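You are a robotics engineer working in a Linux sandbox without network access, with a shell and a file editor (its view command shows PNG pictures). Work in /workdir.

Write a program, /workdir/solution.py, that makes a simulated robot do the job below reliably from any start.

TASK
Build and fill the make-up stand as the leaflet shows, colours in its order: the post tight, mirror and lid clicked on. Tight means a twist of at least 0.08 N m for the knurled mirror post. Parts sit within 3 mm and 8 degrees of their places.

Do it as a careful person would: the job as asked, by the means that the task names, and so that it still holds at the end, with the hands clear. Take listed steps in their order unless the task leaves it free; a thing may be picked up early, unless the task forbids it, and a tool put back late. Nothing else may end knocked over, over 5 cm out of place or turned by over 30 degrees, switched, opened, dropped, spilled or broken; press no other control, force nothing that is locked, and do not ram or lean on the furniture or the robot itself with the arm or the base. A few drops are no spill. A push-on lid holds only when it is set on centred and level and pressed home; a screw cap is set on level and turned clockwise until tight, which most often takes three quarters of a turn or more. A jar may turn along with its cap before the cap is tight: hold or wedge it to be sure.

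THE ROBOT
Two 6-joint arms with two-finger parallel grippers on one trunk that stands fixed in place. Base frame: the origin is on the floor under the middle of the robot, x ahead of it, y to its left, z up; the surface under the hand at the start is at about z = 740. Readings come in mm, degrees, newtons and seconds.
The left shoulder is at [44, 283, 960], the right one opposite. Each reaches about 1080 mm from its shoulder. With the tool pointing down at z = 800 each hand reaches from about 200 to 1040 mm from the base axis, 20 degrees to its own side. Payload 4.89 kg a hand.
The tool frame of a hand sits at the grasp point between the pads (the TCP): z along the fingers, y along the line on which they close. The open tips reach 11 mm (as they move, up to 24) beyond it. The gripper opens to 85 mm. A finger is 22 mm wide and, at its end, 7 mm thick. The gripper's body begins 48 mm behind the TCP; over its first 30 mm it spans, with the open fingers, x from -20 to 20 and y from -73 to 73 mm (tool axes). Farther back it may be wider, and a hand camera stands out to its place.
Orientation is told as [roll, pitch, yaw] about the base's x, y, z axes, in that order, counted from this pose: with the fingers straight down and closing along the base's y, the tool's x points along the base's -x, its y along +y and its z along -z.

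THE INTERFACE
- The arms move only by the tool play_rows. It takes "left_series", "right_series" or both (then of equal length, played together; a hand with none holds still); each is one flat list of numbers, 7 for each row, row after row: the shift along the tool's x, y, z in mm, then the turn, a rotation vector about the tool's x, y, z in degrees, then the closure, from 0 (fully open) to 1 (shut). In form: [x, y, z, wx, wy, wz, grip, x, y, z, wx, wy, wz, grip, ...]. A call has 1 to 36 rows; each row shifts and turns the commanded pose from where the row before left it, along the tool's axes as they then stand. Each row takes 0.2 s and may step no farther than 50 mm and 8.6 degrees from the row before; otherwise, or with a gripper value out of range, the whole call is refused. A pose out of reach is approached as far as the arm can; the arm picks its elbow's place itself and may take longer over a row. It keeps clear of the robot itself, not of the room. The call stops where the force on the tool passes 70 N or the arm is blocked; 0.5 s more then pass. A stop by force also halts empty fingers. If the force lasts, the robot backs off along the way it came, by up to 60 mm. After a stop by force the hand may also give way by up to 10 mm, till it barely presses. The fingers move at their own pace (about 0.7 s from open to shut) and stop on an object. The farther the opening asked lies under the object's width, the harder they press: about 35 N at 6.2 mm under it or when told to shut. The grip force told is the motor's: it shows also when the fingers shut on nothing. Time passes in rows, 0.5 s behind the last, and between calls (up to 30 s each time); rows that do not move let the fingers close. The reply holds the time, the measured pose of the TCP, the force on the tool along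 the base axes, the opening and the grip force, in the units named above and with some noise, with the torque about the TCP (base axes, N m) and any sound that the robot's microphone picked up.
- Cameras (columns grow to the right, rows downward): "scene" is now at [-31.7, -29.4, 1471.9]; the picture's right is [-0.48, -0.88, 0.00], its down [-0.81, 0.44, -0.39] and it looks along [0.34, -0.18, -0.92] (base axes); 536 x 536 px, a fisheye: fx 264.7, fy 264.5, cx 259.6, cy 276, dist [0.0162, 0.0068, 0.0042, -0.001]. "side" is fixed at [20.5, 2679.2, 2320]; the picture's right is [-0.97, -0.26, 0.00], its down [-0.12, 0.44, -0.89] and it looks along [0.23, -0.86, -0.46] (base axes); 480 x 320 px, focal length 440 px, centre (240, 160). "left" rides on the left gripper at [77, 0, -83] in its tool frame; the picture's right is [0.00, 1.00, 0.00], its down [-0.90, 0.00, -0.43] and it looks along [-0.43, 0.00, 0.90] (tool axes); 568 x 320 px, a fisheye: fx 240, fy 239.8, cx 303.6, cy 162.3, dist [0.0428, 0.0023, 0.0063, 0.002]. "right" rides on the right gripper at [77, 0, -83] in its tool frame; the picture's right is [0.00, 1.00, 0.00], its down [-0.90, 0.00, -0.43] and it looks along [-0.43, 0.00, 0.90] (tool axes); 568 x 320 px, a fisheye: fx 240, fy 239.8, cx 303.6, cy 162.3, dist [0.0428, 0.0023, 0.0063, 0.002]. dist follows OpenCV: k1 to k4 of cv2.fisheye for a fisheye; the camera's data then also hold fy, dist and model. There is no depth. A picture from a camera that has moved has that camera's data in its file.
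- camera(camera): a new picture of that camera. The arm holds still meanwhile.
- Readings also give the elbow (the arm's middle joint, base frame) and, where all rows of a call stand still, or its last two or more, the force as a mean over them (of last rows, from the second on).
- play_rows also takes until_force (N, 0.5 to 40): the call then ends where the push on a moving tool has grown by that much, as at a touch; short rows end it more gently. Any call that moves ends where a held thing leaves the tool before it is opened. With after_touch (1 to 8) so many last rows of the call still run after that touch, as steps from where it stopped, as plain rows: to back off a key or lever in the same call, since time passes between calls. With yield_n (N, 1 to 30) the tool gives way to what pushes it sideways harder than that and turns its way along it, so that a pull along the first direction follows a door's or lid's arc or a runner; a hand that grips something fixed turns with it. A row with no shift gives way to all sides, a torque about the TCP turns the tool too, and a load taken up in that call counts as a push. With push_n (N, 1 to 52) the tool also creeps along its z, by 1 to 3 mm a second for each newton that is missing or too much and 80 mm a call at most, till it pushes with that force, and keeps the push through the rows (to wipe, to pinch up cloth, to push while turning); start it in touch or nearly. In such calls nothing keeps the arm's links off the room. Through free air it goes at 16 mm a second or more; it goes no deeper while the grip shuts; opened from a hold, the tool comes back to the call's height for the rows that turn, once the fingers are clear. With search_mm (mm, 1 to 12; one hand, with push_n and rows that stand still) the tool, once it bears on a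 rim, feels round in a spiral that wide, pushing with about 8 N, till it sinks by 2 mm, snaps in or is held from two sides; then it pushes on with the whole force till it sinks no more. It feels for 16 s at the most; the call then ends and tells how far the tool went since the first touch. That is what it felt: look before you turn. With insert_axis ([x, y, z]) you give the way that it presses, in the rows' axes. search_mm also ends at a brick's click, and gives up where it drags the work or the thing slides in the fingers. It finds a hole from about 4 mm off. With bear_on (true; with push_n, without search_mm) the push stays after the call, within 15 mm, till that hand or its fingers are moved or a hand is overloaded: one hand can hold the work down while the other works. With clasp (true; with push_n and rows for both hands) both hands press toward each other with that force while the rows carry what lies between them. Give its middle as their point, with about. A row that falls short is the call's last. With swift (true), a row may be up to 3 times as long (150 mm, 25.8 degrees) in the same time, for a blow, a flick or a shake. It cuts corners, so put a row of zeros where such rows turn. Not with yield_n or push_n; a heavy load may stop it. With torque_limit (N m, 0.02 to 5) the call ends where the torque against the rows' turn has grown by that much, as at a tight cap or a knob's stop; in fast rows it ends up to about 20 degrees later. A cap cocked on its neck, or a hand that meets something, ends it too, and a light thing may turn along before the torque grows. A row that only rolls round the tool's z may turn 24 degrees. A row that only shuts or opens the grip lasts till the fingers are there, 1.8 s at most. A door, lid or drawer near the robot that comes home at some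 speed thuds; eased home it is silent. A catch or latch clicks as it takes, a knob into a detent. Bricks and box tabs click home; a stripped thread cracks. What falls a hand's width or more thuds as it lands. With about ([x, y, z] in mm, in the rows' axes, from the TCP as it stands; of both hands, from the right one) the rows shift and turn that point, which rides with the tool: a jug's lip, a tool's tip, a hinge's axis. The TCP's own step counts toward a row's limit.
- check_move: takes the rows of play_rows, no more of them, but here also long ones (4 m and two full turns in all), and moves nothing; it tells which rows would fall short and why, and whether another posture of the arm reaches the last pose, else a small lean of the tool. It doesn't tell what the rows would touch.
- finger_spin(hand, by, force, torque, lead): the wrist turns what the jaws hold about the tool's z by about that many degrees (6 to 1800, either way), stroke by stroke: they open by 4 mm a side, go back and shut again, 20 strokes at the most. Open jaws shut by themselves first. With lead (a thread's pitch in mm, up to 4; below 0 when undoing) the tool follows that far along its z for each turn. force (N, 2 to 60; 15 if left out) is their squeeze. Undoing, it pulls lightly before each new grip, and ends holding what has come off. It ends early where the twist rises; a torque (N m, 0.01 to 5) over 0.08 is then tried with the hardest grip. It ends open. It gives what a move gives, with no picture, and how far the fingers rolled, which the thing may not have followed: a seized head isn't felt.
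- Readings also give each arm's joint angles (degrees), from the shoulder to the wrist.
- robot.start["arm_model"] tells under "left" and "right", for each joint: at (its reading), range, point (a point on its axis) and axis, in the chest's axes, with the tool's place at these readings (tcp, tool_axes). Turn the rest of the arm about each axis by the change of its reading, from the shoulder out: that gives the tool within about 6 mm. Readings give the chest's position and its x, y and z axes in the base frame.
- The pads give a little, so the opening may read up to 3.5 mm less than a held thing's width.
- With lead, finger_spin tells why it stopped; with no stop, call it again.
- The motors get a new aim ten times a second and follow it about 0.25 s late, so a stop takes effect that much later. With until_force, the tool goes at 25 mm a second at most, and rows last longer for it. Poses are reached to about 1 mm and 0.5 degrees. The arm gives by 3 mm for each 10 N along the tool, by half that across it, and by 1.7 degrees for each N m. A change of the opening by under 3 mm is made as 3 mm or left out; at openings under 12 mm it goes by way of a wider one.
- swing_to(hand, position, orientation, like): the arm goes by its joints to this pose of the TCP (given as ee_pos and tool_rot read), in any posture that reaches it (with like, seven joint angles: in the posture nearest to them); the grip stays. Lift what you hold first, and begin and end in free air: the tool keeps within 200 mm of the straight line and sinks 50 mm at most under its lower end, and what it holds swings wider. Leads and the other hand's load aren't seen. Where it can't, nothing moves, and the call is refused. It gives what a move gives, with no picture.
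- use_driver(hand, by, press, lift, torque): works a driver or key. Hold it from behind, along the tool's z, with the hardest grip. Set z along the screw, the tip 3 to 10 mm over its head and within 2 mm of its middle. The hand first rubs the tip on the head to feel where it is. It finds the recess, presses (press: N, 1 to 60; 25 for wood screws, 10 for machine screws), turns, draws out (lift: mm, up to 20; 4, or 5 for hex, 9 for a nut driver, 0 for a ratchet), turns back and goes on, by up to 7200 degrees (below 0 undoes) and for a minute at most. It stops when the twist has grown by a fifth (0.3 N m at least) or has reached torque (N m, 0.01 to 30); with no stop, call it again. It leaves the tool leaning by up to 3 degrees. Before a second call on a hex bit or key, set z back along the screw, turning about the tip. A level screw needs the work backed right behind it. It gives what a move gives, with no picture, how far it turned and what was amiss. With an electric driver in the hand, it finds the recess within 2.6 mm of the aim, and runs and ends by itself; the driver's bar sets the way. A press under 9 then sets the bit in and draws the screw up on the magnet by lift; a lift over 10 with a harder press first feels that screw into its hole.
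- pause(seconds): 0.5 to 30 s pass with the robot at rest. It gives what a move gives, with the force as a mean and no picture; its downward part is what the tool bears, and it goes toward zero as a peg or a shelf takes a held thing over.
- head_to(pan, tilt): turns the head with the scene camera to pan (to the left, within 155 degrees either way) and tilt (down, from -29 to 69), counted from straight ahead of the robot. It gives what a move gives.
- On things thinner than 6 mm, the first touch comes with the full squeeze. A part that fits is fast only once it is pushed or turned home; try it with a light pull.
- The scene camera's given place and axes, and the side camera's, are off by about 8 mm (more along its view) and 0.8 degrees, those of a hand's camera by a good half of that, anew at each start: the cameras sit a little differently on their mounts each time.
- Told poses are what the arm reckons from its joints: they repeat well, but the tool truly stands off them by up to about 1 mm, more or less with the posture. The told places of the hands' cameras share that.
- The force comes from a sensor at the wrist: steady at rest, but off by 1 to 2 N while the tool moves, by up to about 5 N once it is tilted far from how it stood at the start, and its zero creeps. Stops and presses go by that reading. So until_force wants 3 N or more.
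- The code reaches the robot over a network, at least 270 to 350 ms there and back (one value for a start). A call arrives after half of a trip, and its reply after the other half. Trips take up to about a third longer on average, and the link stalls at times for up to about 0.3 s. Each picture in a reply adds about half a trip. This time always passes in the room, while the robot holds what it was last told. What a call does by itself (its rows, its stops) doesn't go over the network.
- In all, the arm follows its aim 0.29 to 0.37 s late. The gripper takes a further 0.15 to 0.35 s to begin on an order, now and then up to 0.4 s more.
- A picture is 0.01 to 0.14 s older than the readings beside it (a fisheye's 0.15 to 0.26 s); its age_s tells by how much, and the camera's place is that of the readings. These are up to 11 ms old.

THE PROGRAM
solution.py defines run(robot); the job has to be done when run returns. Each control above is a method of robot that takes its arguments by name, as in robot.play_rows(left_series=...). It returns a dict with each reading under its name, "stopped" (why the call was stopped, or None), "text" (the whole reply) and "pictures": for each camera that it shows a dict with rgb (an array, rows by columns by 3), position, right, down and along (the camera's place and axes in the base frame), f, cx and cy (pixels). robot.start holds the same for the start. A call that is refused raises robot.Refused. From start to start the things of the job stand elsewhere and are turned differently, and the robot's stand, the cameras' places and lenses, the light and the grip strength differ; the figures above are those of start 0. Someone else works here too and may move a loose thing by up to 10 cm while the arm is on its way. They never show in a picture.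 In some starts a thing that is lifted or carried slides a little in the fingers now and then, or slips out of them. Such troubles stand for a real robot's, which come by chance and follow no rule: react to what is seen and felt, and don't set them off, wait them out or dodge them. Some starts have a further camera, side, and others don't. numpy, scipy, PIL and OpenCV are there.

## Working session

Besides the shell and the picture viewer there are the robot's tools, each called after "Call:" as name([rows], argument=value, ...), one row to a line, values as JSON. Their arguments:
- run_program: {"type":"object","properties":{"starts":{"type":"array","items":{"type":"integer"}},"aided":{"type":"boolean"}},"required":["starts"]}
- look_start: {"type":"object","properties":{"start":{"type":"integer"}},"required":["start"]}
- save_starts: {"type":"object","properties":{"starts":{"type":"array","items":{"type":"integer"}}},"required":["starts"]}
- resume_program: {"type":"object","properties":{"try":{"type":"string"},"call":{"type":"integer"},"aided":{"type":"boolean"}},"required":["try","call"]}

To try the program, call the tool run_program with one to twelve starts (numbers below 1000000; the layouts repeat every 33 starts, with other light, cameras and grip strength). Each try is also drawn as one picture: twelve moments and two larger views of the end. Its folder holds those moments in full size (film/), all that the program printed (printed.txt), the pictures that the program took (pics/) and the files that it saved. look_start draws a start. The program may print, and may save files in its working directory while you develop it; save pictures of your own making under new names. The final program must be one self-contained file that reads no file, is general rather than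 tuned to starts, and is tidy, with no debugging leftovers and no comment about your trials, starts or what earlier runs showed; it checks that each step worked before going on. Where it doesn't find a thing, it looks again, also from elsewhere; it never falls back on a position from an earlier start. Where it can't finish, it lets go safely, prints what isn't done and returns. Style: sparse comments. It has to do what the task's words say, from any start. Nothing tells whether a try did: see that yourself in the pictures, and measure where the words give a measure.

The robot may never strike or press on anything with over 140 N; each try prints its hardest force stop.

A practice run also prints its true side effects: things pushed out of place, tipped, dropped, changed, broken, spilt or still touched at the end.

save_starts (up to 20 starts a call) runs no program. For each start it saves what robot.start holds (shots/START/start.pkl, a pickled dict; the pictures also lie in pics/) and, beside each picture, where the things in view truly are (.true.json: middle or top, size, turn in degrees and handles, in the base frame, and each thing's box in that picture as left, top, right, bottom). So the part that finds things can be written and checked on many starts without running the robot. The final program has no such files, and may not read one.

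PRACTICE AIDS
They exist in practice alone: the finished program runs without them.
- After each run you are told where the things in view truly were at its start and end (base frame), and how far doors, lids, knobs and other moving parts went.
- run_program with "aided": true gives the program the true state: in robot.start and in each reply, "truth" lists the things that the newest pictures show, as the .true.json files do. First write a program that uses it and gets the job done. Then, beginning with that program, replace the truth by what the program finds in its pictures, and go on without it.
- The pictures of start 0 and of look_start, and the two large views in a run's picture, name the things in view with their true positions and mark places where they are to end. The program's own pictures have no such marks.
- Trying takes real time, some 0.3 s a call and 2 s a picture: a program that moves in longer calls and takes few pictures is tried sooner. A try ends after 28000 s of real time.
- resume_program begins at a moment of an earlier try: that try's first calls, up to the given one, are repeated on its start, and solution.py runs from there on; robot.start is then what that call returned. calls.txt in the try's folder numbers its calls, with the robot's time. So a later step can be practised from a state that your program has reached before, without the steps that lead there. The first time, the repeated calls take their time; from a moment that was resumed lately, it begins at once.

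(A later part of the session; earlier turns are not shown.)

```bash
cd /workdir && cat src/d_arm.py src/e_plan.py
```

```text
# ---------------------------------------------------------------- arms

LIMITS = np.array([(-170, 170), (-95, 112), (2, 164), (-66, 273), (16, 135), (-171, 171)])
SAG = 16  # room kept under a carried thing, which may slide down in the fingers


def tool_pose(position, yaw=0.0, pitch=0.0):
    return pose(position, rot(yaw * Z) @ rot(pitch * Y) @ DOWN)


def backwards(tools):
    """The way on which a hand comes and goes: as near to straight up as the pads allow."""
    return unit(Z - tools[..., :3, 1] * tools[..., 2, 1, None])


@functools.cache
def hand_points(width):
    """Points on the gripper, each with the radius that it stands for."""
    shape, tip = hand_shape(width), tip_reach(width)
    fine, coarse = shape.skin(4)[0], shape.skin(14)[0]
    fine, coarse = fine[fine[:, 2] > tip - 25], coarse[coarse[:, 2] <= tip - 25]
    return np.vstack([fine, coarse]), np.r_[np.zeros(len(fine)), np.minimum((tip - 25 - coarse[:, 2]) / 6 + 1, 7)]


class Arm:
    def __init__(self, robot, side, world):
        self.robot, self.side, self.world, self.reading = robot, side, world, robot.start
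        self.shoulder = np.array([60, 420 * SIDES[side], 960])
        self.aim, self.opening, self.mount = self.at, min(85.0, self.width), np.eye(4)
        self.rest = tool_pose((450, 520 * SIDES[side], 1050))
        self.held = self.grasp = self.other = None
        self.heard, self.barred = "", []

    @property
    def at(self):
        turn = Rotation.from_euler("xyz", self.reading[self.side + "_tool_rot"], degrees=True)
        return pose(self.reading[self.side + "_ee_pos"], turn.as_matrix() @ DOWN)

    @property
    def width(self):
        return float(np.clip(self.reading[self.side + "_width"], 0, 85))

    @property
    def hand(self):
        return Thing("hand", hand_shape(round(self.width)), self.at)

    @property  #D
    def force(self):  #D
        return np.array(self.reading[self.side + "_force"])  #D
  #D
    def bearing(self):
        """The upward force on the hand at rest."""
        self.play(np.array([self.aim] * 3))
        return self.reading[self.side + "_mean force"][2]

    def posture(self, tools):
        """Joint angles, the reach to spare, and points along the wrist and forearm."""
        s, wrist = SIDES[self.side], tools[:, :3, 3] - 242 * tools[:, :3, 2] - self.shoulder
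        heading = np.arctan2(wrist[:, 1], wrist[:, 0]) + s * np.arcsin(np.minimum(134 / norm(wrist[:, :2]), 1))
        plane = rot(np.degrees(heading)[:, None] * Z)
        local = np.swapaxes(plane, 1, 2) @ tools[:, :3, :3] @ np.array([[-1, 0, 0], [0, 0, -s], [0, -s, 0]])
        lean, roll = np.arctan2(s * local[:, 0, 1], s * local[:, 2, 1]), np.arctan2(s * local[:, 1, 0], -s * local[:, 1, 2])
        out, across = plane[:, :, 0], plane[:, :, 1]
        knuckle = wrist - 100 * (np.cos(lean)[:, None] * out - np.sin(lean)[:, None] * Z)
        x, z = (knuckle * out).sum(1), knuckle[:, 2]
        bend = np.arccos(np.clip((x * x + z * z - 425 ** 2 - 392 ** 2) / (2 * 425 * 392), -1, 1))
        lift = np.arctan2(x, z) - np.arctan2(392 * np.sin(bend), 425 + 392 * np.cos(bend))
        joints = np.degrees(np.c_[heading, lift, bend, lift + bend - lean, np.arccos(np.clip(local[:, 1, 1], -1, 1)), roll])
        end, elbow = x[:, None] * out + z[:, None] * Z, 425 * (np.sin(lift)[:, None] * out + np.cos(lift)[:, None] * Z)
        links = [wrist + 70 * tools[:, :3, 2], wrist, knuckle, knuckle + 30 * s * -across, (knuckle + end) / 2]
        links += [end + share * (elbow - end) for share in (0, 0.2, 0.4, 0.7)]
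        spare = np.where(((joints > LIMITS[:, 0]) & (joints < LIMITS[:, 1])).all(1), 817 - np.hypot(x, z), -99)
        return joints, spare, np.stack(links, 1) + self.shoulder

    def spare(self, tools):
        return self.posture(tools.reshape(-1, 4, 4))[1].reshape(tools.shape[:-2])

    def body(self, tools, width):
        points, radii = hand_points(round(width))
        links = self.posture(tools)[2]
        return np.hstack([apply(tools, points), links]), np.r_[radii, np.full(links.shape[1], 62.0)]

    def room(self, tools, width, things):
        flat = tools.reshape(-1, 4, 4)
        rooms = [clearance(*self.body(flat[i:i + 200], width), things) for i in range(0, len(flat), 200)]
        return np.concatenate(rooms or [[]]).reshape(tools.shape[:-2])

    def obstacles(self, *without):
        return self.world.scene(self.held, *without) + self.world.fixtures + [self.other.hand]

    def call(self, control, **arguments):
        try:
            self.reading = getattr(self.robot, control)(**arguments)
        except self.robot.Refused as refusal:
            self.aim = self.at
            raise Trouble(f"{control} was refused: {refusal}") from None
        if self.reading["stopped"] or control == "finger_spin" or "push_n" in arguments:
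            self.aim = self.at
        self.heard += "".join(line for line in self.reading["text"].splitlines() if line.startswith("heard"))
        if self.reading["stopped"] or "heard" in self.reading["text"] or control == "finger_spin" or "push_n" in arguments: log("  ", self.side, self.reading["time_s"], self.at[:3, 3], self.force, self.width, [l[:400] for l in self.reading["text"].split("\n") if not l.startswith(("left", "right", "chest", "head ", "time_s", "truth")) and "as much as was asked" not in l])  #D
        if self.held:
            self.held.at = self.at @ inv(self.grasp)
            if "left the tool" in (self.reading["stopped"] or "") or self.width < 1.5:
                thing, self.held = self.held, None
                thing.lose()
                raise Trouble(f"the {thing.name} slipped out of the fingers")
        return self.reading["stopped"]

    def play(self, tools, **options):
        """Runs through the poses, a row each, and tells whether it was stopped."""
        tools = through(self.aim, tools, 48, 8.4)
        for i in range(0, len(tools), 36):
            chunk = tools[i:i + 36]
            steps = inv(np.array([self.aim, *chunk[:-1]])) @ chunk
            rows = np.c_[steps[:, :3, 3], turn_of(steps[:, :3, :3]), np.full(len(steps), 1 - self.opening / 85)]
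            self.aim = chunk[-1]
            if self.call("play_rows", **{self.side + "_series": rows.ravel().tolist()}, **options):
                if "until_force" in options:
                    self.aim[:3, :3] = chunk[-1][:3, :3] if norm(turn_of(steps[0, :3, :3])) < 0.01 else self.aim[:3, :3]
                return True
        return False

    def go(self, tool, step=40, turn_step=8, **options):
        return self.play(between(self.aim, tool, step, turn_step), **options)

    def settle(self, tool):
        """Goes to a pose nearby, and makes up for what the hand falls short of it."""
        for target in range(3):
            miss = (tool - self.at)[:3, 3]
            log("  settle", miss, turn_of(tool[:3, :3] @ self.at[:3, :3].T))  #D
            if target and norm(miss * (1, 1, 0.6)) < 0.5 or self.go(
                    shifted(self.aim, 0.7 * miss) if target else tool, step=2, until_force=7):
                return

    def follow(self, tools):
        """Runs through poses in free air."""
        def miss():
            return norm((self.at - tools[-1])[:3, 3])
        stopped = self.play(np.concatenate([tools, tools[-1:]]))
        if not stopped and miss() > 1.6:
            stopped = self.play(tools[[-1, -1]])
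        if not stopped and 1.6 < miss() < 15:
            log("  resync", (self.at - tools[-1])[:3, 3])  #D
            self.aim = self.at
            stopped = self.go(tools[-1], step=3)
        if stopped or miss() > 4 or norm(turn_of(self.at[:3, :3].T @ tools[-1][:3, :3])) > 2.5:
            log("short", self.side, self.aim[:3, 3], self.at[:3, 3], self.reading["stopped"], self.reading["text"][-300:])  #D
            self.aim = self.at
            raise NoWay(f"the {self.side} arm fell short")

    def back_off(self, distance):
        self.follow(between(self.aim, self.within_reach(shifted(self.aim, distance * backwards(self.aim))), 8, 8))

    def grip(self, opening):
        self.opening = float(np.clip(opening, 0, 85))
        self.play(self.aim[None].copy())

    def release(self, opening):
        self.held = None
        self.grip(opening)

    def path_room(self, tools):
        room = self.room(tools, max(self.width, self.opening), self.obstacles())
        if self.held:
            points = apply(tools @ inv(self.grasp), self.held.shape.skin(5)[0])
            points = np.hstack([points, points - SAG * Z])
            room = np.minimum(room, clearance(points, np.zeros(points.shape[1]), self.obstacles()))
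        return room

    def sweep(self, start, end, spin):
        """Poses from start to end that turn about the vertical by spin, drawn in where they would be out of reach."""
        unspun = pose(end[:3, 3], rot(-spin * Z) @ end[:3, :3])
        count = max(len(between(start, unspun, 25 if self.held else 45, 5.5)), int(abs(spin) / 6) + 1)
        share = np.arange(1, count + 1)[:, None] / count
        tools = pose(start[:3, 3] + share * (unspun - start)[:3, 3],
                     rot(share * spin * Z) @ start[:3, :3] @ rot(share * turn_of(start[:3, :3].T @ unspun[:3, :3])))
        return np.concatenate([self.within_reach(tools[:-1]), tools[-1:]])

    def route(self, target):
        """The lowest clear way to a pose: up, across and down."""
        start = self.aim
        ends = self.path_room(np.array([start, target]))
        turn = turn_of(target[:3, :3] @ start[:3, :3].T)[2]
        for margin, rise in itertools.product((12, 4), (None, 0, 15, 30, 50, 75, 100, 140, 190)):
            corners = np.array([start, target])
            if rise is not None:
                corners = self.within_reach(shifted(corners, (corners[:, 2, 3].max() + rise - corners[:, 2, 3, None]) * Z))
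            for spin in (turn, turn - 360 * np.sign(turn)):
                up, down = (between(a, b, 22, 8)[:None if norm((a - b)[:3, 3]) > 0.1 else 0]
                            for a, b in ((start, corners[0]), (corners[1], target)))
                tools = np.concatenate([up, self.sweep(*corners, spin), down])
                joints, spare, _ = self.posture(np.concatenate([start[None], tools]))
                if spare[2:].min(initial=9) > 1 and np.abs(np.diff(joints[:, 5])).max() < 90:
                    dense = through(start, tools, 14, 8)
                    need = np.min([np.full(len(dense), margin)] + [
                        room - 1.5 + 0.3 * np.maximum(norm((dense - end)[:, :2, 3]) - 5, 0)
                        for room, end in zip(ends, (start, target))], 0)
                    if (self.path_room(dense) >= need).all():
                        return tools
                    break
        raise NoWay(f"the {self.side} arm finds no clear way")

    def within_reach(self, tools):
        inward = unit((self.shoulder - tools[..., :3, 3]) * (1, 1, 0))
        options = shifted(tools[..., None, :, :], np.arange(0, 160, 4)[:, None] * inward[..., None, :])
        return shifted(tools, 4 * np.argmax(self.spare(options) > 3, -1)[..., None] * inward)

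    def move(self, target):
        if not self.other.held:
            self.other.park()
        try:
            self.follow(self.route(target))
        except NoWay:
            self.barred.append(target)
            raise

    def park(self):
        if norm((self.aim - self.rest)[:3, 3]) > 20:
            self.follow(self.route(self.rest))

    def look(self):
        self.play(self.aim[None].copy())
        view = View(self.robot.camera(camera=self.side)["pictures"][self.side], self.mount, self.at, self.width)
        keep(view, self)  #D
        return view


# ---------------------------------------------------------------- planning

Grasp = collections.namedtuple("Grasp", "tool width cost")
Plan = collections.namedtuple("Plan", "cost arm grasp")
ENTER_GAP, LEAVE_GAP, STEEPEST = 14, 7, 77
MEETING = np.array([680, 0, 990])
AROUND = pose(axes=rot(np.arange(0, 360, 15)[:, None] * Z))


def grasps(width, points, pitches, bites, closings=(Y,), approach=-Z, cost=0.0):
    """The finger tips pass a point by the bite, the tool pitched about the line on which they close."""
    return [Grasp(pose(point, np.c_[np.cross(closing, approach), closing, approach] @ rot(pitch * Y))
                  @ pose((0, 0, bite - tip_reach(width))), width, cost + (max(bites) - bite) / 8)
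            for point, closing, bite in itertools.product(points, closings, bites)
            for pitch in sorted({*pitches, *(-p for p in pitches)})]


def divider_grasps(length):
    along = [x for x in (-54, -18, 18, 54) if abs(x) < length / 2]
    return (grasps(4, [(x, 0, 23) for x in along], (0, 15, 30), (9, 4), cost=1)
            + grasps(30, [(x, 0, 15) for x in along], (0, 20), (1,), (Z, -Z), Y, 2))


PITCHES = range(0, 136, 15)
GRASPS = {
    "base": grasps(7, [(x, FRAME_Y + y, 25) for x in COLUMNS for y in (-37.5, 37.5)], (0, 20, 40), (9, 3), (Y, -Y))
    + grasps(7, [(x, y, 25) for x in (-73.5, 73.5) for y in ROWS.values()], (0, 20, 40), (9, 3), (X, -X), cost=0.5),
    "rack": grasps(11, [at[:3, 3] + 3 * Z for name, at in RACK_PLACES.items() if "short" in name], (0,), (1.5,), (Y, -Y)),
    "long divider": grasps(4, [(0, 0, 18)], (0, 15, 30), (9, 6)) + divider_grasps(145),
    "short divider": divider_grasps(73),
    "post": grasps(17, [(0, 0, 42)], (0, 15, 30, 49, 60, 75, 98, 120), (10, 6, 3, 1)),
    "mirror": grasps(12, [(0, 0, 88)], (0, 15, 30, 45), (9,)) + grasps(18, [(0, 0, 6)], (0, 20), (7, 4), (X, -X), Y, 2),
    "cup": grasps(48, [(0, 0, 66)], PITCHES, (10,)),
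    "pot": grasps(48, [(0, 0, 36)], PITCHES, (10,)),
    "lid": grasps(18, [(0, 0, 19)], range(0, 91, 15), (6, 3, 1)) + grasps(48, [(0, 0, 7.5)], range(0, 181, 15), (5,), cost=2),
    "polish": grasps(16, [(0, 0, 56)], PITCHES, (10, 6, 3)),
    "lipstick": grasps(21, [(0, 0, 52)], PITCHES, (10, 5, 1))}


@functools.cache
def grasps_of(thing):
    listed = next(GRASPS[name] for name in GRASPS if thing.name.endswith(name))

    def clear(grasp):
        points, radii = hand_points(round(grasp.width + ENTER_GAP))
        return (thing.shape.distance(apply(grasp.tool, points)) - radii).min() > 0.9
    return list(filter(clear, listed))


def turns_of(thing):
    """The turns that leave a thing looking the same."""
    return AROUND[::{"base": 24, "rack": 24, "divider": 12, "mirror": 12}.get(kind(thing), 1)]


class Seat:
    """A place for a thing, on the table or on an anchor.

    The thing meets the anchor's rim at the height of the entry and, once it is in, bears at the height of the catch."""

    def __init__(self, offset, anchor=None, entry=0, catch=0):
        self.offset, self.anchor, self.entry, self.catch = offset, anchor, entry, catch

    @property
    def at(self):
        return self.anchor.at @ self.offset if self.anchor else self.offset


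def effort(arm, tools, steepest=STEEPEST):
    """A rating of tool poses by tilt, reach and twist of the wrist; infinite where the arm can't work."""
    flat = tools.reshape(-1, 4, 4)
    joints, spare, _ = arm.posture(flat)
    spare = np.minimum(spare, arm.spare(shifted(flat, 45 * Z)))
    tilt, wrist = angle(flat[:, :3, 2], -Z), np.abs(joints[:, 5])
    cost = tilt / 15 + np.maximum(tilt - 50, 0) / 5 + np.maximum(30 - spare, 0) / 15 + wrist / 300 + np.maximum(wrist - 140, 0) / 10
    for tool in arm.barred:
        cost += 5 * (norm((flat - tool)[:, :2, 3]) < 30) * (np.abs(flat - tool)[:, :3, :3].max((1, 2)) < 0.2)
    return np.where((spare > 5) & (tilt < steepest), cost, np.inf).reshape(tools.shape[:-2])


def hold_costs(arm, thing, at, grasp, gap, steepest=STEEPEST):
    """A rating of holding a thing at a pose, for each of its turns, with the room for the hand taken into account."""
    tools, others = at @ turns_of(thing) @ grasp.tool, arm.world.scene(thing) + arm.world.fixtures
    costs = effort(arm, tools, steepest)
    for rise, opening in ((0, 0), (0, gap), (15, gap), (40, gap)):
        open_to = np.flatnonzero(costs < np.inf)
        room = arm.room(shifted(tools, rise * backwards(tools))[open_to], grasp.width + opening, others)
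        costs[open_to] += np.where(room > 0.4, 2 / np.clip(room, 0.4, 12), np.inf)
    return costs


def plan(arms, thing, start, goal, steepest=STEEPEST):
    """The best way for one arm to take a thing from one pose to another, or None."""
    turns, listed, options = turns_of(thing), grasps_of(thing), []
    tools = turns @ np.array([grasp.tool for grasp in listed])[:, None]
    for arm in arms:
        bounds = effort(arm, start @ tools).min(1) + effort(arm, goal @ tools, steepest).min(1)
        options += [(bound + grasp.cost + 1, arm, grasp) for bound, grasp in zip(bounds, listed)]
    best = Plan(np.inf, None, None)
    for bound, arm, grasp in sorted(options, key=lambda option: option[0]):
        if bound >= best.cost:
            break
        taking = hold_costs(arm, thing, start, grasp, ENTER_GAP)
        if taking.min() < best.cost:
            cost = grasp.cost + taking.min() + hold_costs(arm, thing, goal, grasp, LEAVE_GAP, steepest).min()
            if cost < best.cost:
                best = Plan(cost, arm, grasp._replace(tool=turns[taking.argmin()] @ grasp.tool))
    return best if best.arm else None


def holds(arm, thing, at, gap, steepest=STEEPEST):
    """All ways in which an arm can hold a thing at a pose, the best first."""
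    options = []
    for grasp in grasps_of(thing):
        costs = hold_costs(arm, thing, at, grasp, gap, steepest) + grasp.cost
        options += [Plan(costs[i], arm, grasp._replace(tool=turns_of(thing)[i] @ grasp.tool))
                    for i in np.argsort(costs)[:2] if costs[i] < np.inf]
    return sorted(options, key=lambda option: option.cost)


def plan_handover(giver, thing, goal, steepest):
    """How one arm takes a thing, where it holds it out, and how the other takes it over for the goal."""
    taker, turns, best = giver.other, turns_of(thing), (np.inf,)
    rolls = rot(np.array([(0, 0, yaw) for yaw in (0, -25, 25)]))[:, None] @ rot(np.arange(0, 360, 20)[:, None] * Y)
    for give, take in itertools.product(holds(giver, thing, thing.at, ENTER_GAP)[:12],
                                        holds(taker, thing, goal, LEAVE_GAP, steepest)[:30]):
        if give.cost + take.cost + 6 > best[0]:
            continue
        first, seconds = give.grasp.tool, turns[::1 + (len(turns) > 2)] @ take.grasp.tool
        points, radii = hand_points(round(take.grasp.width + ENTER_GAP))
        shape = hand_shape(round(give.grasp.width + ENTER_GAP))
        for second in seconds[angle(seconds[:, :3, 2], first[:3, 2]) > 55]:
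            room = (shape.distance(apply(inv(first) @ second, points)) - radii).min()
            if room < 3:
                continue
            apart = unit(first[:3, 2] - second[:3, 2]) * -SIDES[giver.side]
            aside = unit(np.cross(apart, (0.3, 0.5, 0.8)))
            axes = rolls.reshape(-1, 3, 3) @ np.array([aside, apart, np.cross(aside, apart)])
            meetings = pose(MEETING - axes @ thing.shape.centre, axes)
            costs = give.cost + take.cost + 12 / min(room, 20) + sum(
                effort(arm, meetings @ tool, 110) / 3 for arm, tool in ((giver, first), (taker, second)))
            if costs.min() < best[0]:
                best = costs.min(), give, meetings[costs.argmin()], take._replace(grasp=take.grasp._replace(tool=second))
    return best[1:]


def footprint_gaps(thing, poses, points):
    """How far the points lie from the outline of a thing at each of the poses."""
    local = apply(inv(poses), points)[..., :2] - thing.shape.centre[:2]
    return norm(np.maximum(np.abs(local) - (thing.shape.high - thing.shape.low)[:2] / 2, 0))


def low_points(thing):
    points = apply(thing.at, thing.shape.skin(12)[0])
    return points[points[:, 2] < TABLE + 130]


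def free_spots(world, thing, arms, keep_out=()):
    """Places on the table at which a thing can stand for one of the arms, the best first."""
    spots = np.stack(np.meshgrid(np.arange(560, 1000, 20), np.arange(-560, 561, 20), TABLE), -1).reshape(-1, 3)
    radius = (thing.shape.high - thing.shape.low)[:2].max() / 2
    taken = np.vstack([low_points(other) for other in [*world.scene(thing), *world.fixtures, *keep_out]])
    room = np.minimum(cKDTree(taken[:, :2]).query(spots[:, :2])[0], world.table.margin(spots)) - radius
    tools = np.stack([tool_pose(spots + 50 * Z, yaw, pitch) for yaw in (-45, 0, 45) for pitch in (0, -25)])
    costs = np.min([effort(arm, tools).min(0) for arm in arms], 0) + norm(spots - thing.centre) / 150
    costs += np.where(room > 12, 90 / np.clip(room, 12, 60), np.inf)
    while costs.min() < np.inf:
        spot = spots[costs.argmin()]
        costs[norm(spots - spot) < 50] = np.inf
        yield spot


def resting(thing, spot, yaw, tilt):
    axes = rot(yaw * Z) @ rot(tilt * X)
    lowest = (thing.shape.skin(1.5)[0] @ axes[2]).min()
    return pose(spot - axes @ thing.shape.centre * (1, 1, 0) - lowest * Z, axes)


def best_site(world, arms, carrier, needs):
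    """Where to slide the base or the rack so that the arms can work on it, and what stands in the way.

    Each need is a set of tool poses on the carrier and, for each arm, the price of serving it with that arm."""
    changes = np.stack(np.meshgrid(np.arange(-240, 61, 15), np.arange(-240, 241, 15),
                                   np.arange(-60, 61, 15) * (carrier is world.base)), -1).reshape(-1, 3)
    changes = np.unique(changes, axis=0)
    prices = norm(changes) / 12 + 6 * changes.any(1)
    others = [*world.scene(*world.group(carrier)), *world.fixtures]
    points = [low_points(other) for other in others]
    gaps_now = [footprint_gaps(carrier, carrier.at, part).min(initial=99) for part in points]
    tools, firsts = np.concatenate([need[0] for need in needs]), np.cumsum([0] + [len(need[0]) for need in needs[:-1]])
    best = np.inf, None, []
    for i in np.argsort(prices):
        if prices[i] >= best[0]:
            break
        site = pose(carrier.at[:3, 3] + (*changes[i, :2], 0), rot(changes[i, 2] * Z) @ carrier.at[:3, :3])
        cost = prices[i] + np.min([np.minimum.reduceat(effort(arm, site @ tools), firsts) + [need[1][arm] for need in needs]
                                   for arm in arms], 0).sum()
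        if cost < best[0]:
            way = between(carrier.at, site, 10, 4)
            blockers = [other for other, part, gap in zip(others, points, gaps_now)
                        if footprint_gaps(carrier, way, part).min(initial=99) < min(gap - 0.1, 10)]
            cost += sum(np.inf if other in (world.base, world.rack, *world.carrier, *world.fixtures) else 7 for other in blockers)
            if cost < best[0] and (not changes[i].any() or world.table.margin(apply(site, carrier.shape.skin(60)[0])).min() > 5
                                   and plan(arms, carrier, carrier.at, site)):
                best = cost, site, blockers
    log("site", carrier.name, round(best[0], 1), None if best[1] is None else ((best[1] - carrier.at)[:2, 3], round(yaw_of(best[1] @ inv(carrier.at)))), [b.name for b in best[2]])  #D
    if best[1] is None:
        raise Trouble(f"there is no place within reach for the {carrier.name}")
    return best[1:]
```

```bash
cd /workdir && cat src/f_job.py
```

```text
# ---------------------------------------------------------------- the robot's skills

SURVEY = ((600, 330, 1020, 0, 85), (620, 60, 1020, 0, 55), (790, 150, 980, 90, 85), (830, 400, 980, -90, 30))
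FOUND, SURE = 0.3, 0.45
MOVED = 7
TWIST, PITCH = 0.14, 1.25


class Worker:
    def __init__(self, robot):
        self.world = World()
        self.arms = [Arm(robot, side, self.world) for side in SIDES]
        self.arms[0].other, self.arms[1].other = self.arms[::-1]

    def holder(self):
        return next((arm for arm in self.arms if arm.held), None)

    def survey(self):
        views = []
        for arm, (x, y, z, yaw, opening) in itertools.product(self.arms, SURVEY):
            arm.opening = opening
            arm.move(tool_pose((x, y * SIDES[arm.side], z), yaw * SIDES[arm.side]))
            views.append(arm.look())
        return views

    def look_round(self, arm, spot, height):
        """Pictures of a spot from three sides."""
        arm.opening, views = arm.opening if arm.held else 85, []
        for yaw in (80, 0, -80):
            tool = tool_pose((*spot[:2], height), yaw + yaw_of(np.c_[spot - arm.shoulder]))
            for rise in (0, 40, 80):
                with contextlib.suppress(NoWay):
                    arm.move(arm.within_reach(shifted(tool, 15 * tool[:3, 0] + rise * Z)))
                    views.append(arm.look())
                    break
        return views

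    def calibrate(self, arm):
        """Measures how the arm's camera sits on its mount, from close views of the base."""
        base = self.world.base
        for _ in range(3):
            views = self.look_round(arm, base.centre, 865)
            if views and max(self.track(view, base) for view in views[::-1][:1] + views[:1]) < MOVED:
                self.world.calibrate(views, (4, 3, 2, 2))
                log("mount", arm.side, arm.mount[:3, 3], turn_of(arm.mount[:3, :3]), base.at[:3, 3])  #D
                return

    def find(self, thing, guesses=()):
        """Looks for a thing round where it was last seen, then over the whole table, then all round the base."""
        world, tumbled = self.world, thing not in (self.world.base, self.world.rack)

        def look_at(spot):
            for _ in range(3):
                views = self.look_round(self.holder() or self.arms[int(spot[1] < 0)], spot, 930)
                rating = world.locate(thing, views, (spot, 300), tumbled, guesses) if views else 0
                if rating < FOUND or norm((thing.centre - spot)[:2]) < 70:
                    break
                spot = thing.centre
            if rating > SURE:
                self.review(views, thing)
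            return rating > SURE

        spot = thing.last_seen if thing.at is None else thing.centre
        if spot is not None and look_at(spot):
            return
        if not self.holder():
            if world.locate(thing, self.survey(), None, tumbled, guesses) > FOUND / 2 and look_at(thing.centre):
                return
            if any(look_at(apply(world.base.at, (x, y, 0))) for x in (-130, 130) for y in (-90, 90)):
                return
        if tumbled:
            thing.at = None
        raise Trouble(f"the {thing.name} can't be found")

    def review(self, views, culprit):
        """Notes what else has been knocked out of place."""
        world = self.world
        for thing in filter(is_round, world.scene(culprit)):
            if norm(thing.centre - culprit.centre) < 250 and world.colour_score(thing, views) < -0.2:
                log("knocked", thing.name, world.colour_score(thing, views))  #D
                before = thing.at
                if world.locate(thing, views, (thing.centre, 250), True, [before]) < SURE:
                    thing.at = before
                elif mismatch(thing, thing.at, before)[0] > 4:
                    world.carrier.pop(thing, None)

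    def track(self, view, thing):
        """Brings a thing's pose up to date from a close view, and gives how far that moved it."""
        world, before = self.world, thing.at
        rating = world.refine(thing, [view])
        log("  track", thing.name, round(rating, 2), (thing.at - before)[:3, 3])  #D
        if rating < SURE:
            seen = thing.at
            if world.locate(thing, [view], (thing.centre, 130)) < max(rating + 0.2, SURE):
                world.put(thing, seen)
                if rating < FOUND:
                    self.find(thing, [before])
        world.check_mouth(thing, [view])
        return norm((thing.at - before)[:3, 3])

    def watch(self, view, thing):
        if self.track(view, self.world.carrier.get(thing, thing)) > MOVED:
            raise Moved(f"the {thing.name} is not where it was")

    def close_on(self, arm, thing, grasp):
        """Goes the last bit to a grasp and shuts the fingers."""
        tool = thing.at @ grasp.tool
        if arm.go(tool, step=3, until_force=6):
            if norm((arm.at - tool)[:3, 3]) > 4:
                raise Trouble(f"the fingers met something on their way to the {thing.name}")
            arm.go(shifted(arm.aim, 0.8 * Z))
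        arm.grip(grasp.width - 7)
        slip = (inv(tool) @ arm.at)[:3, 3]
        log("  gripped", arm.width, slip, arm.force)  #D
        if not max(grasp.width - 4, 2) < arm.width < grasp.width + 2.5:
            arm.grip(grasp.width + ENTER_GAP)
            raise Trouble(f"the fingers missed the {thing.name}")
        arm.grasp = grasp.tool @ pose(slip * (1, 0, 1))

    def take_hold(self, thing, way):
        arm, tool = way.arm, thing.at @ way.grasp.tool
        tips = apply(tool, (0, 0, tip_reach(way.grasp.width)))[2]
        rise = backwards(tool) * max(35, apply(thing.at, thing.shape.skin(12)[0])[:, 2].max() + 15 - tips)
        arm.opening = way.grasp.width + ENTER_GAP
        log("pick", thing.name, arm.side, round(way.cost, 1), "tilt", round(angle(tool[:3, 2], -Z)), "yaw", round(yaw_of(tool[:3, :3] @ DOWN)), tool[:3, 3])  #D
        arm.move(arm.within_reach(shifted(tool, rise)))
        self.watch(arm.look(), thing)
        arm.go(shifted(thing.at @ way.grasp.tool, 0.8 * rise))
        self.close_on(arm, thing, way.grasp)

    def pick(self, thing, way):
        self.take_hold(thing, way)
        self.world.carrier.pop(thing, None)
        way.arm.held, thing.taken_from = thing, thing.at
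        way.arm.back_off(25)

    def slide(self, carrier, site):
        way = plan(self.arms, carrier, carrier.at, site)
        if not way:
            raise Trouble(f"the {carrier.name} can't be taken hold of")
        self.take_hold(carrier, way)
        arm = way.arm
        arm.play(between(carrier.at, site, 5, 2) @ arm.grasp, until_force=20)
        self.world.put(carrier, arm.at @ inv(arm.grasp))
        self.world.put(carrier, standing(*carrier.at[:2, 3], yaw_of(carrier.at)))
        arm.grip(way.grasp.width + ENTER_GAP)
        arm.back_off(60)
        self.track(arm.look(), carrier)

    def hand_over(self, thing, give, meeting, take):
        giver, taker = give.arm, take.arm
        self.pick(thing, give)
        giver.move(meeting @ giver.grasp)
        taker.opening = take.grasp.width + ENTER_GAP
        log("handover", giver.aim[:3, 2], (meeting @ take.grasp.tool)[:3, 2])  #D
        try:
            taker.move(thing.at @ take.grasp.tool @ pose(-55 * Z))
            view, before = taker.look(), thing.at
            fit([view], [thing, giver.hand], [([thing], giver.at, (2, 2, 2, 2, 3, 2))], (7, 5, 3, 2))
            log("  held out", round(support([view], [thing, giver.hand], [thing]), 2), (thing.at - before)[:3, 3], turn_of(thing.at[:3, :3] @ before[:3, :3].T))  #D
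            taker.go(thing.at @ take.grasp.tool @ pose(-40 * Z))
            self.close_on(taker, thing, take.grasp)
        except Trouble:
            taker.go(taker.aim @ pose(-50 * Z), step=10)
            taker.park()
            raise
        giver.release(give.grasp.width + ENTER_GAP)
        taker.held, thing.taken_from = thing, thing.at
        giver.go(giver.aim @ pose(-70 * Z), step=10)
        giver.park()

    def sight(self, arm, seat):
        """Measures the seat and the thing in the hand in one picture, and gives how far the thing has slid."""
        world, thing, view = self.world, arm.held, arm.look()
        if seat.anchor:
            self.watch(view, seat.anchor)
            if seat.anchor in world.carrier:
                world.refine(seat.anchor, [view], (1, 1, 0.01, 0.01, 0.01, 0.01), (4, 2, 2))
        before, points = thing.at, thing.shape.skin(12)[0]
        world.locate_in_hand(thing, view)
        arm.grasp = inv(thing.at) @ arm.at
        return norm(apply(thing.at, points) - apply(before, points)).max()

    def hover(self, arm, seat, steepest):
        """Brings the held thing over its seat, and gives the turn in which it is to go in."""
        thing = arm.held
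        for _ in range(3):
            costs = hold_costs(arm, thing, seat.at, Grasp(arm.grasp, arm.width, 0), LEAVE_GAP, steepest)
            if costs.min() == np.inf:
                raise NoWay(f"the {thing.name} can't be put there as it is held")
            costs += angle((seat.at @ turns_of(thing) @ arm.grasp)[:, :3, 0], arm.aim[:3, 0]) / 200
            turn = turns_of(thing)[costs.argmin()]
            log("place", thing.name, arm.side, round(costs.min(), 1), "yaw", round(yaw_of((seat.at @ turn @ arm.grasp)[:3, :3] @ DOWN)), seat.at[:3, 3])  #D
            arm.move(shifted(seat.at @ turn @ arm.grasp, (seat.entry + SAG + 8) * Z))
            if self.sight(arm, seat) < 5:
                arm.go(shifted(seat.at @ turn @ arm.grasp, (seat.entry + 7) * Z), step=3, until_force=6)
                if self.sight(arm, seat) < 3:
                    return turn
        raise Trouble(f"the {thing.name} keeps sliding in the fingers")

    def place(self, arm, seat, steepest=STEEPEST):
        thing, width = arm.held, arm.width
        turn = self.hover(arm, seat, steepest)
        home = seat.at @ turn @ arm.grasp
        if seat.anchor and kind(thing) == "divider":
            self.slot_in(arm, seat.at @ turn, seat.entry)
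            self.sink(arm, home, 2)
        else:
            arm.settle(shifted(home, (seat.entry + 4) * Z))
            self.sink(arm, home, min((seat.entry + seat.catch) / 2, seat.catch + 6) if seat.anchor else 12)
        if seat.anchor and kind(thing) == "post":
            self.screw(arm)
        elif seat.catch:
            self.click(arm, home)
        arm.release(width + LEAVE_GAP)
        thing.at = seat.at @ turn
        arm.back_off(45)

    def sink(self, arm, home, limit):
        """Lowers the held thing till it bears, and feels for the way in if that is too high up."""
        def height():
            log("  lowered", (inv(home) @ arm.at)[:3, 3])  #D
            return (arm.at - home)[2, 3]
        if not arm.go(shifted(arm.aim, -((arm.aim - home)[2, 3] + 14) * Z), step=1.2, until_force=4):
            raise Trouble(f"the {arm.held.name} finds no support")
        if height() > limit:
            arm.play(np.array([arm.aim] * 2), push_n=9, search_mm=4, insert_axis=(-Z @ arm.aim[:3, :3]).tolist())
            if height() > limit:
                raise Trouble(f"the {arm.held.name} does not go in")

    def slot_in(self, arm, goal, entry):
        """Starts a divider in one end first, wiping it to and fro so that the grooves take it."""
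        half, end, top = arm.held.shape.high[0], np.sign(arm.grasp[0, 0]), entry - 16
        # Heights of the two ends over the frame, shift along, how wide each end wipes, how wide the shift stirs; rows.
        stations = np.array([(top + 2, top + 8, -1, 0, 0, 0, 0), (top - 1.5, top + 4.5, -1, 1.6, 1.6, 0, 8),
                             *[(top - 6, top, -1, 1.6, 1.6, 0, 12), (0.5, 6.5, -1, 1, 1, 0, 4)] * bool(top),
                             (-3.5, 3, -1, 1.8, 1.8, 0, 16), (-3.5, 1, 1.5, 1.5, 1.5, 0, 12), (-3.5, -2, 1.8, 1, 2.4, 0.9, 16),
                             (-3.5, -6, 2.4, 0.6, 3, 0.9, 32), (-5, -6, 1.8, 0, 0, 0, 4)])
        marks = np.cumsum(stations[:, -1])
        rows = np.arange(marks[-1] + 1)
        first, second, along, near, far, stir = (np.interp(rows, marks, column) for column in stations.T[:-1])
        phase = (rows - marks[-1]) * np.pi / 8
        shifts = np.c_[end * (along + stir * np.cos(2 * phase)), (near + far) / 2 * np.sin(phase), 16 + (first + second) / 2]
        turns = np.degrees(end * np.c_[0 * rows, second - first, (near - far) * np.sin(phase)] / (2 * half))
        tools = goal @ pose(shifts, rot(turns)) @ arm.grasp
        arm.settle(tools[0])
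        if arm.play(shifted(tools, (arm.aim - tools[0])[:3, 3] * 0.7), until_force=18):
            raise Trouble(f"the {arm.held.name} does not go in")
        arm.go(pose(arm.aim[:3, 3], (goal @ arm.grasp)[:3, :3]))

    def click(self, arm, home):
        """Presses the held thing home, a little harder each time, till it is heard to snap."""
        arm.heard = ""
        for _ in range(9):
            arm.go(shifted(arm.aim, -2 * Z), step=1)
            log("  press", (inv(home) @ arm.at)[:3, 3], arm.force)  #D
            if "snap" in arm.heard or "click" in arm.heard:
                return arm.go(shifted(arm.aim, (arm.at - arm.aim)[2, 3] * Z), step=2)
        raise Trouble(f"the {arm.held.name} does not click on")

    def screw(self, arm):
        arm.held = None
        for _ in range(3):
            arm.call("finger_spin", hand=arm.side, by=1300, force=20, torque=TWIST, lead=PITCH)
            if "torque asked for" in arm.reading["text"]:
                return
        raise Trouble("the post does not get tight")
```

```bash
cd /workdir && cat src/g_job.py
```

```text
# ---------------------------------------------------------------- the job

class Job(Worker):
    def __init__(self, robot):
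        super().__init__(robot)
        self.seats, self.rack_home, self.arranged, self.misses = {}, None, False, 0

    def take_stock(self):
        world, views = self.world, self.survey()
        world.table = Table(views)
        for carrier in world.base, world.rack:
            world.locate(carrier, views)
            world.calibrate(views, (8, 5, 3, 2))
        ratings = {thing: world.locate(thing, views) for thing in world.things.values() if thing.at is None}
        world.calibrate(views, (4, 3, 2))
        log("table", world.table.__dict__)  #D
        self.lay_out(world.read_leaflet(views))
        for thing, rating in ratings.items():
            if rating < FOUND:
                self.find(thing)
        for arm in self.arms[::-1]:
            self.calibrate(arm)

    def lay_out(self, orders):
        """The parts' places, in the order of the leaflet's steps."""
        things, base = self.world.things, self.world.base
        seats = {"long divider": Seat(standing(0, FRAME_Y, 0, PLATE), base, 16)}
        for name, x in zip(("first", "second", "third"), (0, -36, 36)):
            seats[name + " short divider"] = Seat(standing(x, FRAME_Y, 90, PLATE), base, 30)
        seats["post"] = Seat(standing(0, STUD_Y, 0, PLATE), base, 10, 4)
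        seats["mirror"] = Seat(standing(0, STUD_Y, 0, PLATE + 62.5), base, 13, 3)
        seats["cup"] = Seat(standing(-108, RING_Y, 0, PLATE), base, 6)
        seats["pot"] = Seat(standing(108, RING_Y, 0, PLATE), base, 6)
        seats["lid"] = Seat(standing(0, 0, 0, 50), things["pot"], 5, 1.5)
        for row, y in ROWS.items():
            for hue, x in zip(orders[row], COLUMNS):
                seats[f"{hue} {row}"] = Seat(standing(x, y, 0, PLATE), base, 30)
        self.seats = {things[name]: seat for name, seat in seats.items()}

    @staticmethod
    def steepest(thing):
        return 5 if kind(thing) == "post" else 35

    def fittings(self):
        """For each part and grasp, the tool poses on the base that put it in among the parts before it."""
        base, fittings = self.world.base, {}
        stand = [Thing(base.name, base.shape, standing(0, 0))]
        for thing, seat in self.seats.items():
            at, fittings[thing] = stand[0 if seat.anchor is base else -1].at @ seat.offset, []
            for grasp in grasps_of(thing):
                if angle(grasp.tool[:3, 2], -Z) < self.steepest(thing) and grasp.cost < 1.2:
                    tools = at @ turns_of(thing) @ grasp.tool
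                    points, radii = hand_points(round(grasp.width + LEAVE_GAP))
                    clear = clearance(apply(tools, points), radii, stand) > 1.5
                    fittings[thing].append((grasp, inv(stand[0].at) @ tools[clear]))
            stand.append(Thing(thing.name, thing.shape, at))
        return fittings

    def fitters(self, thing):
        """The arms that can reach a part's place."""
        tools = self.world.base.at @ np.concatenate([tools for _, tools in self.fittings[thing]])
        return [arm for arm in self.arms if effort(arm, tools).min() < np.inf]

    def make_room(self, carrier, needs):
        for _ in range(6):
            site, blockers = best_site(self.world, self.arms, carrier, needs)
            if np.allclose(site, carrier.at):
                return
            way = [Thing(carrier.name, carrier.shape, at) for at in between(carrier.at, site, 30, 10)]
            for blocker in blockers:
                if not self.restage(blocker, self.arms, keep_out=way):
                    raise Trouble(f"the {blocker.name} can't be moved out of the way")
            self.slide(carrier, site)

    def arrange(self):
        """Slides the rack and the base, where that is needed, to where the arms can work on them."""
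        world, arms, parts = self.world, self.arms, self.undone()
        if self.holder():
            self.put_down(self.holder())
        for part in parts:
            if part.at is None:
                self.recover(part)
        racked = [thing for thing in parts if world.carrier.get(thing) is world.rack]
        if racked:
            before = world.rack.at
            self.make_room(world.rack, [(inv(world.rack.at) @ thing.at @ np.concatenate(
                [turns_of(thing) @ grasp.tool for grasp, _ in self.fittings[thing]]), dict.fromkeys(arms, 0)) for thing in racked])
            if self.rack_home is None and not np.allclose(before, world.rack.at):
                self.rack_home = before
        needs = []
        for thing in parts:
            ways = {arm: [tools for grasp, tools in self.fittings[thing]
                          if hold_costs(arm, thing, thing.at, grasp, ENTER_GAP).min() < np.inf] for arm in arms}
            if thing in racked and any(ways.values()):
                taker = max(arms, key=lambda arm: len(ways[arm]))
                needs.append((np.concatenate(ways[taker]), {taker: 0, taker.other: np.inf}))
            else:
                needs.append((np.concatenate([tools for _, tools in self.fittings[thing]]),
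                              {arm: 0 if ways[arm] else 3 for arm in arms}))
        self.make_room(world.base, needs)
        self.arranged = True

    def stagings(self, thing, users, keep_out, tilts):
        yaws = {0: (0,)} if is_round(thing) else {}
        for spot, tilt in itertools.product(itertools.islice(free_spots(self.world, thing, users, keep_out), 6), tilts):
            for yaw in yaws.get(tilt, range(0, 360 if tilt else 180, 45)):
                yield resting(thing, spot, yaw, tilt)

    def put_down(self, arm):
        """Frees a hand by setting what it holds on the table."""
        thing = arm.held
        for tilts in (0,), RESTS[kind(thing)]:
            for at in self.stagings(thing, self.fitters(thing) or self.arms, (), tilts):
                with contextlib.suppress(NoWay):
                    return self.place(arm, Seat(at))
        raise Trouble(f"there is no place to put the {thing.name} down")

    def restage(self, thing, users, goal=None, keep_out=()):
        """Moves a thing to where, and turns it to how, one of the users can take it on to the goal; tells if it could."""
        def onward(at):
            return goal is None or plan(users, thing, at, goal, self.steepest(thing))

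        def carry(at):
            way = plan(self.arms, thing, thing.at, at)
            if way:
                self.pick(thing, way)
                self.place(way.arm, Seat(at))
            return way

        upright = [at for at in itertools.islice(filter(onward, self.stagings(thing, users, keep_out, (0,))), 4)]
        if any(map(carry, upright)):
            return True
        if upright and is_round(thing) and kind(thing) != "lid":
            for at in self.stagings(thing, users, keep_out, (max(RESTS[kind(thing)][:2]),)):
                if plan(self.arms, thing, at, upright[0]) and carry(at):
                    return True
        for at, giver in itertools.product([goal][:goal is not None] + upright[:1], self.arms):
            handover = plan_handover(giver, thing, at, self.steepest(thing))
            if handover:
                self.hand_over(thing, *handover)
                if at is not goal:
                    self.place(giver.other, Seat(at))
                return True
        return False

    def clear_around(self, thing):
        """Moves the nearest loose thing away from a part or from its place."""
        world, spots = self.world, np.array([thing.centre, self.seats[thing].at[:3, 3]])
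        loose = world.scene(thing, world.base, world.rack, *world.carrier)
        keep_out = [Thing("spot", Shape(rod("table", 90, (0, 1))), standing(*spot[:2])) for spot in spots]
        for other in sorted(loose, key=lambda other: other.distance(spots).min()):
            if other.distance(spots).min() < 110 and self.restage(other, self.arms, keep_out=keep_out):
                return
        raise Trouble(f"the {thing.name} can't be taken")

    def undone(self):
        return [thing for thing in self.seats if self.world.carrier.get(thing) is not self.world.base]

    def sits(self, thing, views):
        """Whether the pictures show a part in its place."""
        world, seat = self.world, self.seats[thing]
        edges = world.refine(thing, views, SETTLED, (4, 3, 2))
        world.check_mouth(thing, views)
        off, colours = apply(inv(seat.at) @ thing.at, thing.shape.centre) - thing.shape.centre, world.colour_score(thing, views)
        log("  seated", thing.name, round(edges, 2), round(colours, 2), off, round(mismatch(thing, thing.at, seat.at)[1], 1))  #D
        return edges + colours / 2 > 0.1 and norm(off * (1, 1, 0.7)) < 2.6 and mismatch(thing, thing.at, seat.at)[1] < 6

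    def approve(self, thing, views):
        """Counts a part as done if it is seen in its place, at a second look if need be."""
        world, at = self.world, thing.at
        world.carrier[thing] = world.base
        if not self.sits(thing, views):
            thing.at = at
            views = self.look_round(self.arms[int(thing.centre[1] < 0)], thing.centre, 880) or views
            world.refine(world.base, views)
            if not self.sits(thing, views):
                del world.carrier[thing]
                self.find(thing, [thing.at])
                return
        if kind(thing) in ("divider", "post", "mirror"):
            thing.at = min(self.seats[thing].at @ turns_of(thing), key=lambda at: np.abs(at - thing.at).sum())

    def recover(self, thing):
        """Finds a part that has fallen. One that has dropped neatly into its place may stay there."""
        seat = self.seats[thing]
        self.find(thing, [at for at in (thing.taken_from, seat.at) if at is not None])
        if thing is self.undone()[0] and not seat.catch and np.all(np.less(mismatch(thing, thing.at, seat.at), (2, 4))):
            self.approve(thing, self.look_round(self.arms[int(thing.centre[1] < 0)], thing.centre, 880))

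    def advance(self, thing):
        """Takes one step towards having a part in its place."""
        world, seat, arm = self.world, self.seats[thing], self.holder()
        if arm and (arm.held is not thing or self.misses >= (1 if kind(thing) == "divider" else 2)):
            self.misses = 0
            return self.put_down(arm)
        for part in self.undone():
            if part.at is None:
                return self.recover(part)
        if not arm:
            way = plan(self.arms, thing, thing.at, seat.at, self.steepest(thing))
            if not way:
                return self.prepare(thing)
            self.pick(thing, way)
            arm, self.misses = way.arm, 0
        try:
            self.place(arm, seat, self.steepest(thing))
        except NoWay:
            return self.put_down(arm) if arm.held else None
        view = arm.look()
        self.track(view, world.base)
        self.approve(thing, [view])

    def prepare(self, thing):
        """Does something about a part that no arm can take straight to its place."""
        racked, goal = self.world.carrier.get(thing) is self.world.rack, self.seats[thing]
        if racked or not self.fitters(thing):
            self.arrange()
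            if plan(self.arms, thing, thing.at, goal.at, self.steepest(thing)):
                return
        if racked or not self.restage(thing, self.fitters(thing), goal.at):
            self.clear_around(thing)

    def persist(self, step, finished):
        """Repeats a step, whatever goes wrong in it, till it is finished."""
        for arm in self.arms:
            arm.barred = []
        for _ in range(20):
            if finished():
                return
            try:
                step()
            except Trouble as trouble:
                log("TROUBLE", trouble)  #D
                self.misses += not isinstance(trouble, Moved)
                self.withdraw()
        raise Trouble("a step keeps failing")

    def withdraw(self):
        for arm in self.arms:
            if arm.aim[2, 3] < TABLE + 200:
                with contextlib.suppress(Trouble):
                    arm.back_off(30)

    def inspect(self):
        """Looks the whole stand over once more."""
        world, base = self.world, self.world.base
        views = self.look_round(self.arms[int(base.centre[1] < 0)], apply(base.at, (0, FRAME_Y, 0)), 900)
        world.refine(base, views)
        for thing in self.seats:
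            self.approve(thing, views)

    def build(self):
        world = self.world
        self.take_stock()
        self.persist(self.arrange, lambda: self.arranged)
        for _ in range(3):
            for part in self.seats:
                self.persist(lambda: self.advance(self.undone()[0]), lambda: part not in self.undone())
            self.inspect()
            if not self.undone():
                break
        if self.rack_home is not None:
            self.persist(lambda: self.slide(world.rack, self.rack_home),
                         lambda: mismatch(world.rack, world.rack.at, self.rack_home)[0] < 15)

    def leave(self):
        """Sets down whatever is still held and takes the hands away."""
        for arm in self.arms:
            with contextlib.suppress(Trouble):
                if arm.held:
                    self.put_down(arm)
            with contextlib.suppress(Trouble):
                if arm.held:
                    arm.go(shifted(arm.aim, -250 * Z), step=4, until_force=4)
                    arm.release(arm.width + LEAVE_GAP)
                    arm.back_off(60)
                arm.park()


def run(robot):
    job = Job(robot)
    try:
        job.build()
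    except Trouble as trouble:
        print("Stopped:", trouble)
    finally:
        job.leave()
    if job.undone() or not job.seats:
        print("Not done:", ", ".join(thing.name for thing in job.undone()) or "the whole stand")
```

```bash
cd /workdir && cat t1.py && time python t1.py 1 3 009_start0 009_start4 2>&1 | tail -30
```

```text
"""first-look test on stored surveys: t1.py 1 3 008_start20 ..."""
import dev
from dev import *
dev.log=lambda *a:0
for a in sys.argv[1:]:
    if '_' in a:
        s=int(a.split('start')[1])%33;M={h:np.eye(4) for h in SIDES};V=[view_of(d,M[d['side']]) for d in looks(a)[:8]]
    else: s=int(a);V=survey(s,False)
    T={t.name:t for t in true_things(s)};t0=time.time()
    W,R=first_look(V)
    P=[np.array(t['centre']) for t in truth(s) if 'post' in t['name']][0]
    print(a,round(time.time()-t0),'s worst',min(R,key=R.get),round(min(R.values()),2),'err',max((round(norm((W.things[n].at-T[n].at)[:3,3]),1),n) for n in R if n in T),'post',(W.things['post'].centre-P).round(),*W.table.__dict__.values(),flush=True)
Traceback (most recent call last):
  File "/workdir/t1.py", line 12, in <module>
    print(a,round(time.time()-t0),'s worst',min(R,key=R.get),round(min(R.values()),2),'err',max((round(norm((W.things[n].at-T[n].at)[:3,3]),1),n) for n in R if n in T),'post',(W.things['post'].centre-P).round(),*W.table.__dict__.values(),flush=True)
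                                                                                            ~~~^^^^^^^^^^^^^^^^^^^^^^^^^^^^^^^^^^^^^^^^^^^^^^^^^^^^^^^^^^^^^^^^^^^^^^^^
  File "/workdir/t1.py", line 12, in <genexpr>
    print(a,round(time.time()-t0),'s worst',min(R,key=R.get),round(min(R.values()),2),'err',max((round(norm((W.things[n].at-T[n].at)[:3,3]),1),n) for n in R if n in T),'post',(W.things['post'].centre-P).round(),*W.table.__dict__.values(),flush=True)
                                                                                                             ~~~~~~~~~~~~~~^~~~~~~~
TypeError: unsupported operand type(s) for -: 'NoneType' and 'float'
real	0m17.628s
user	0m20.756s
sys	0m0.400s
```

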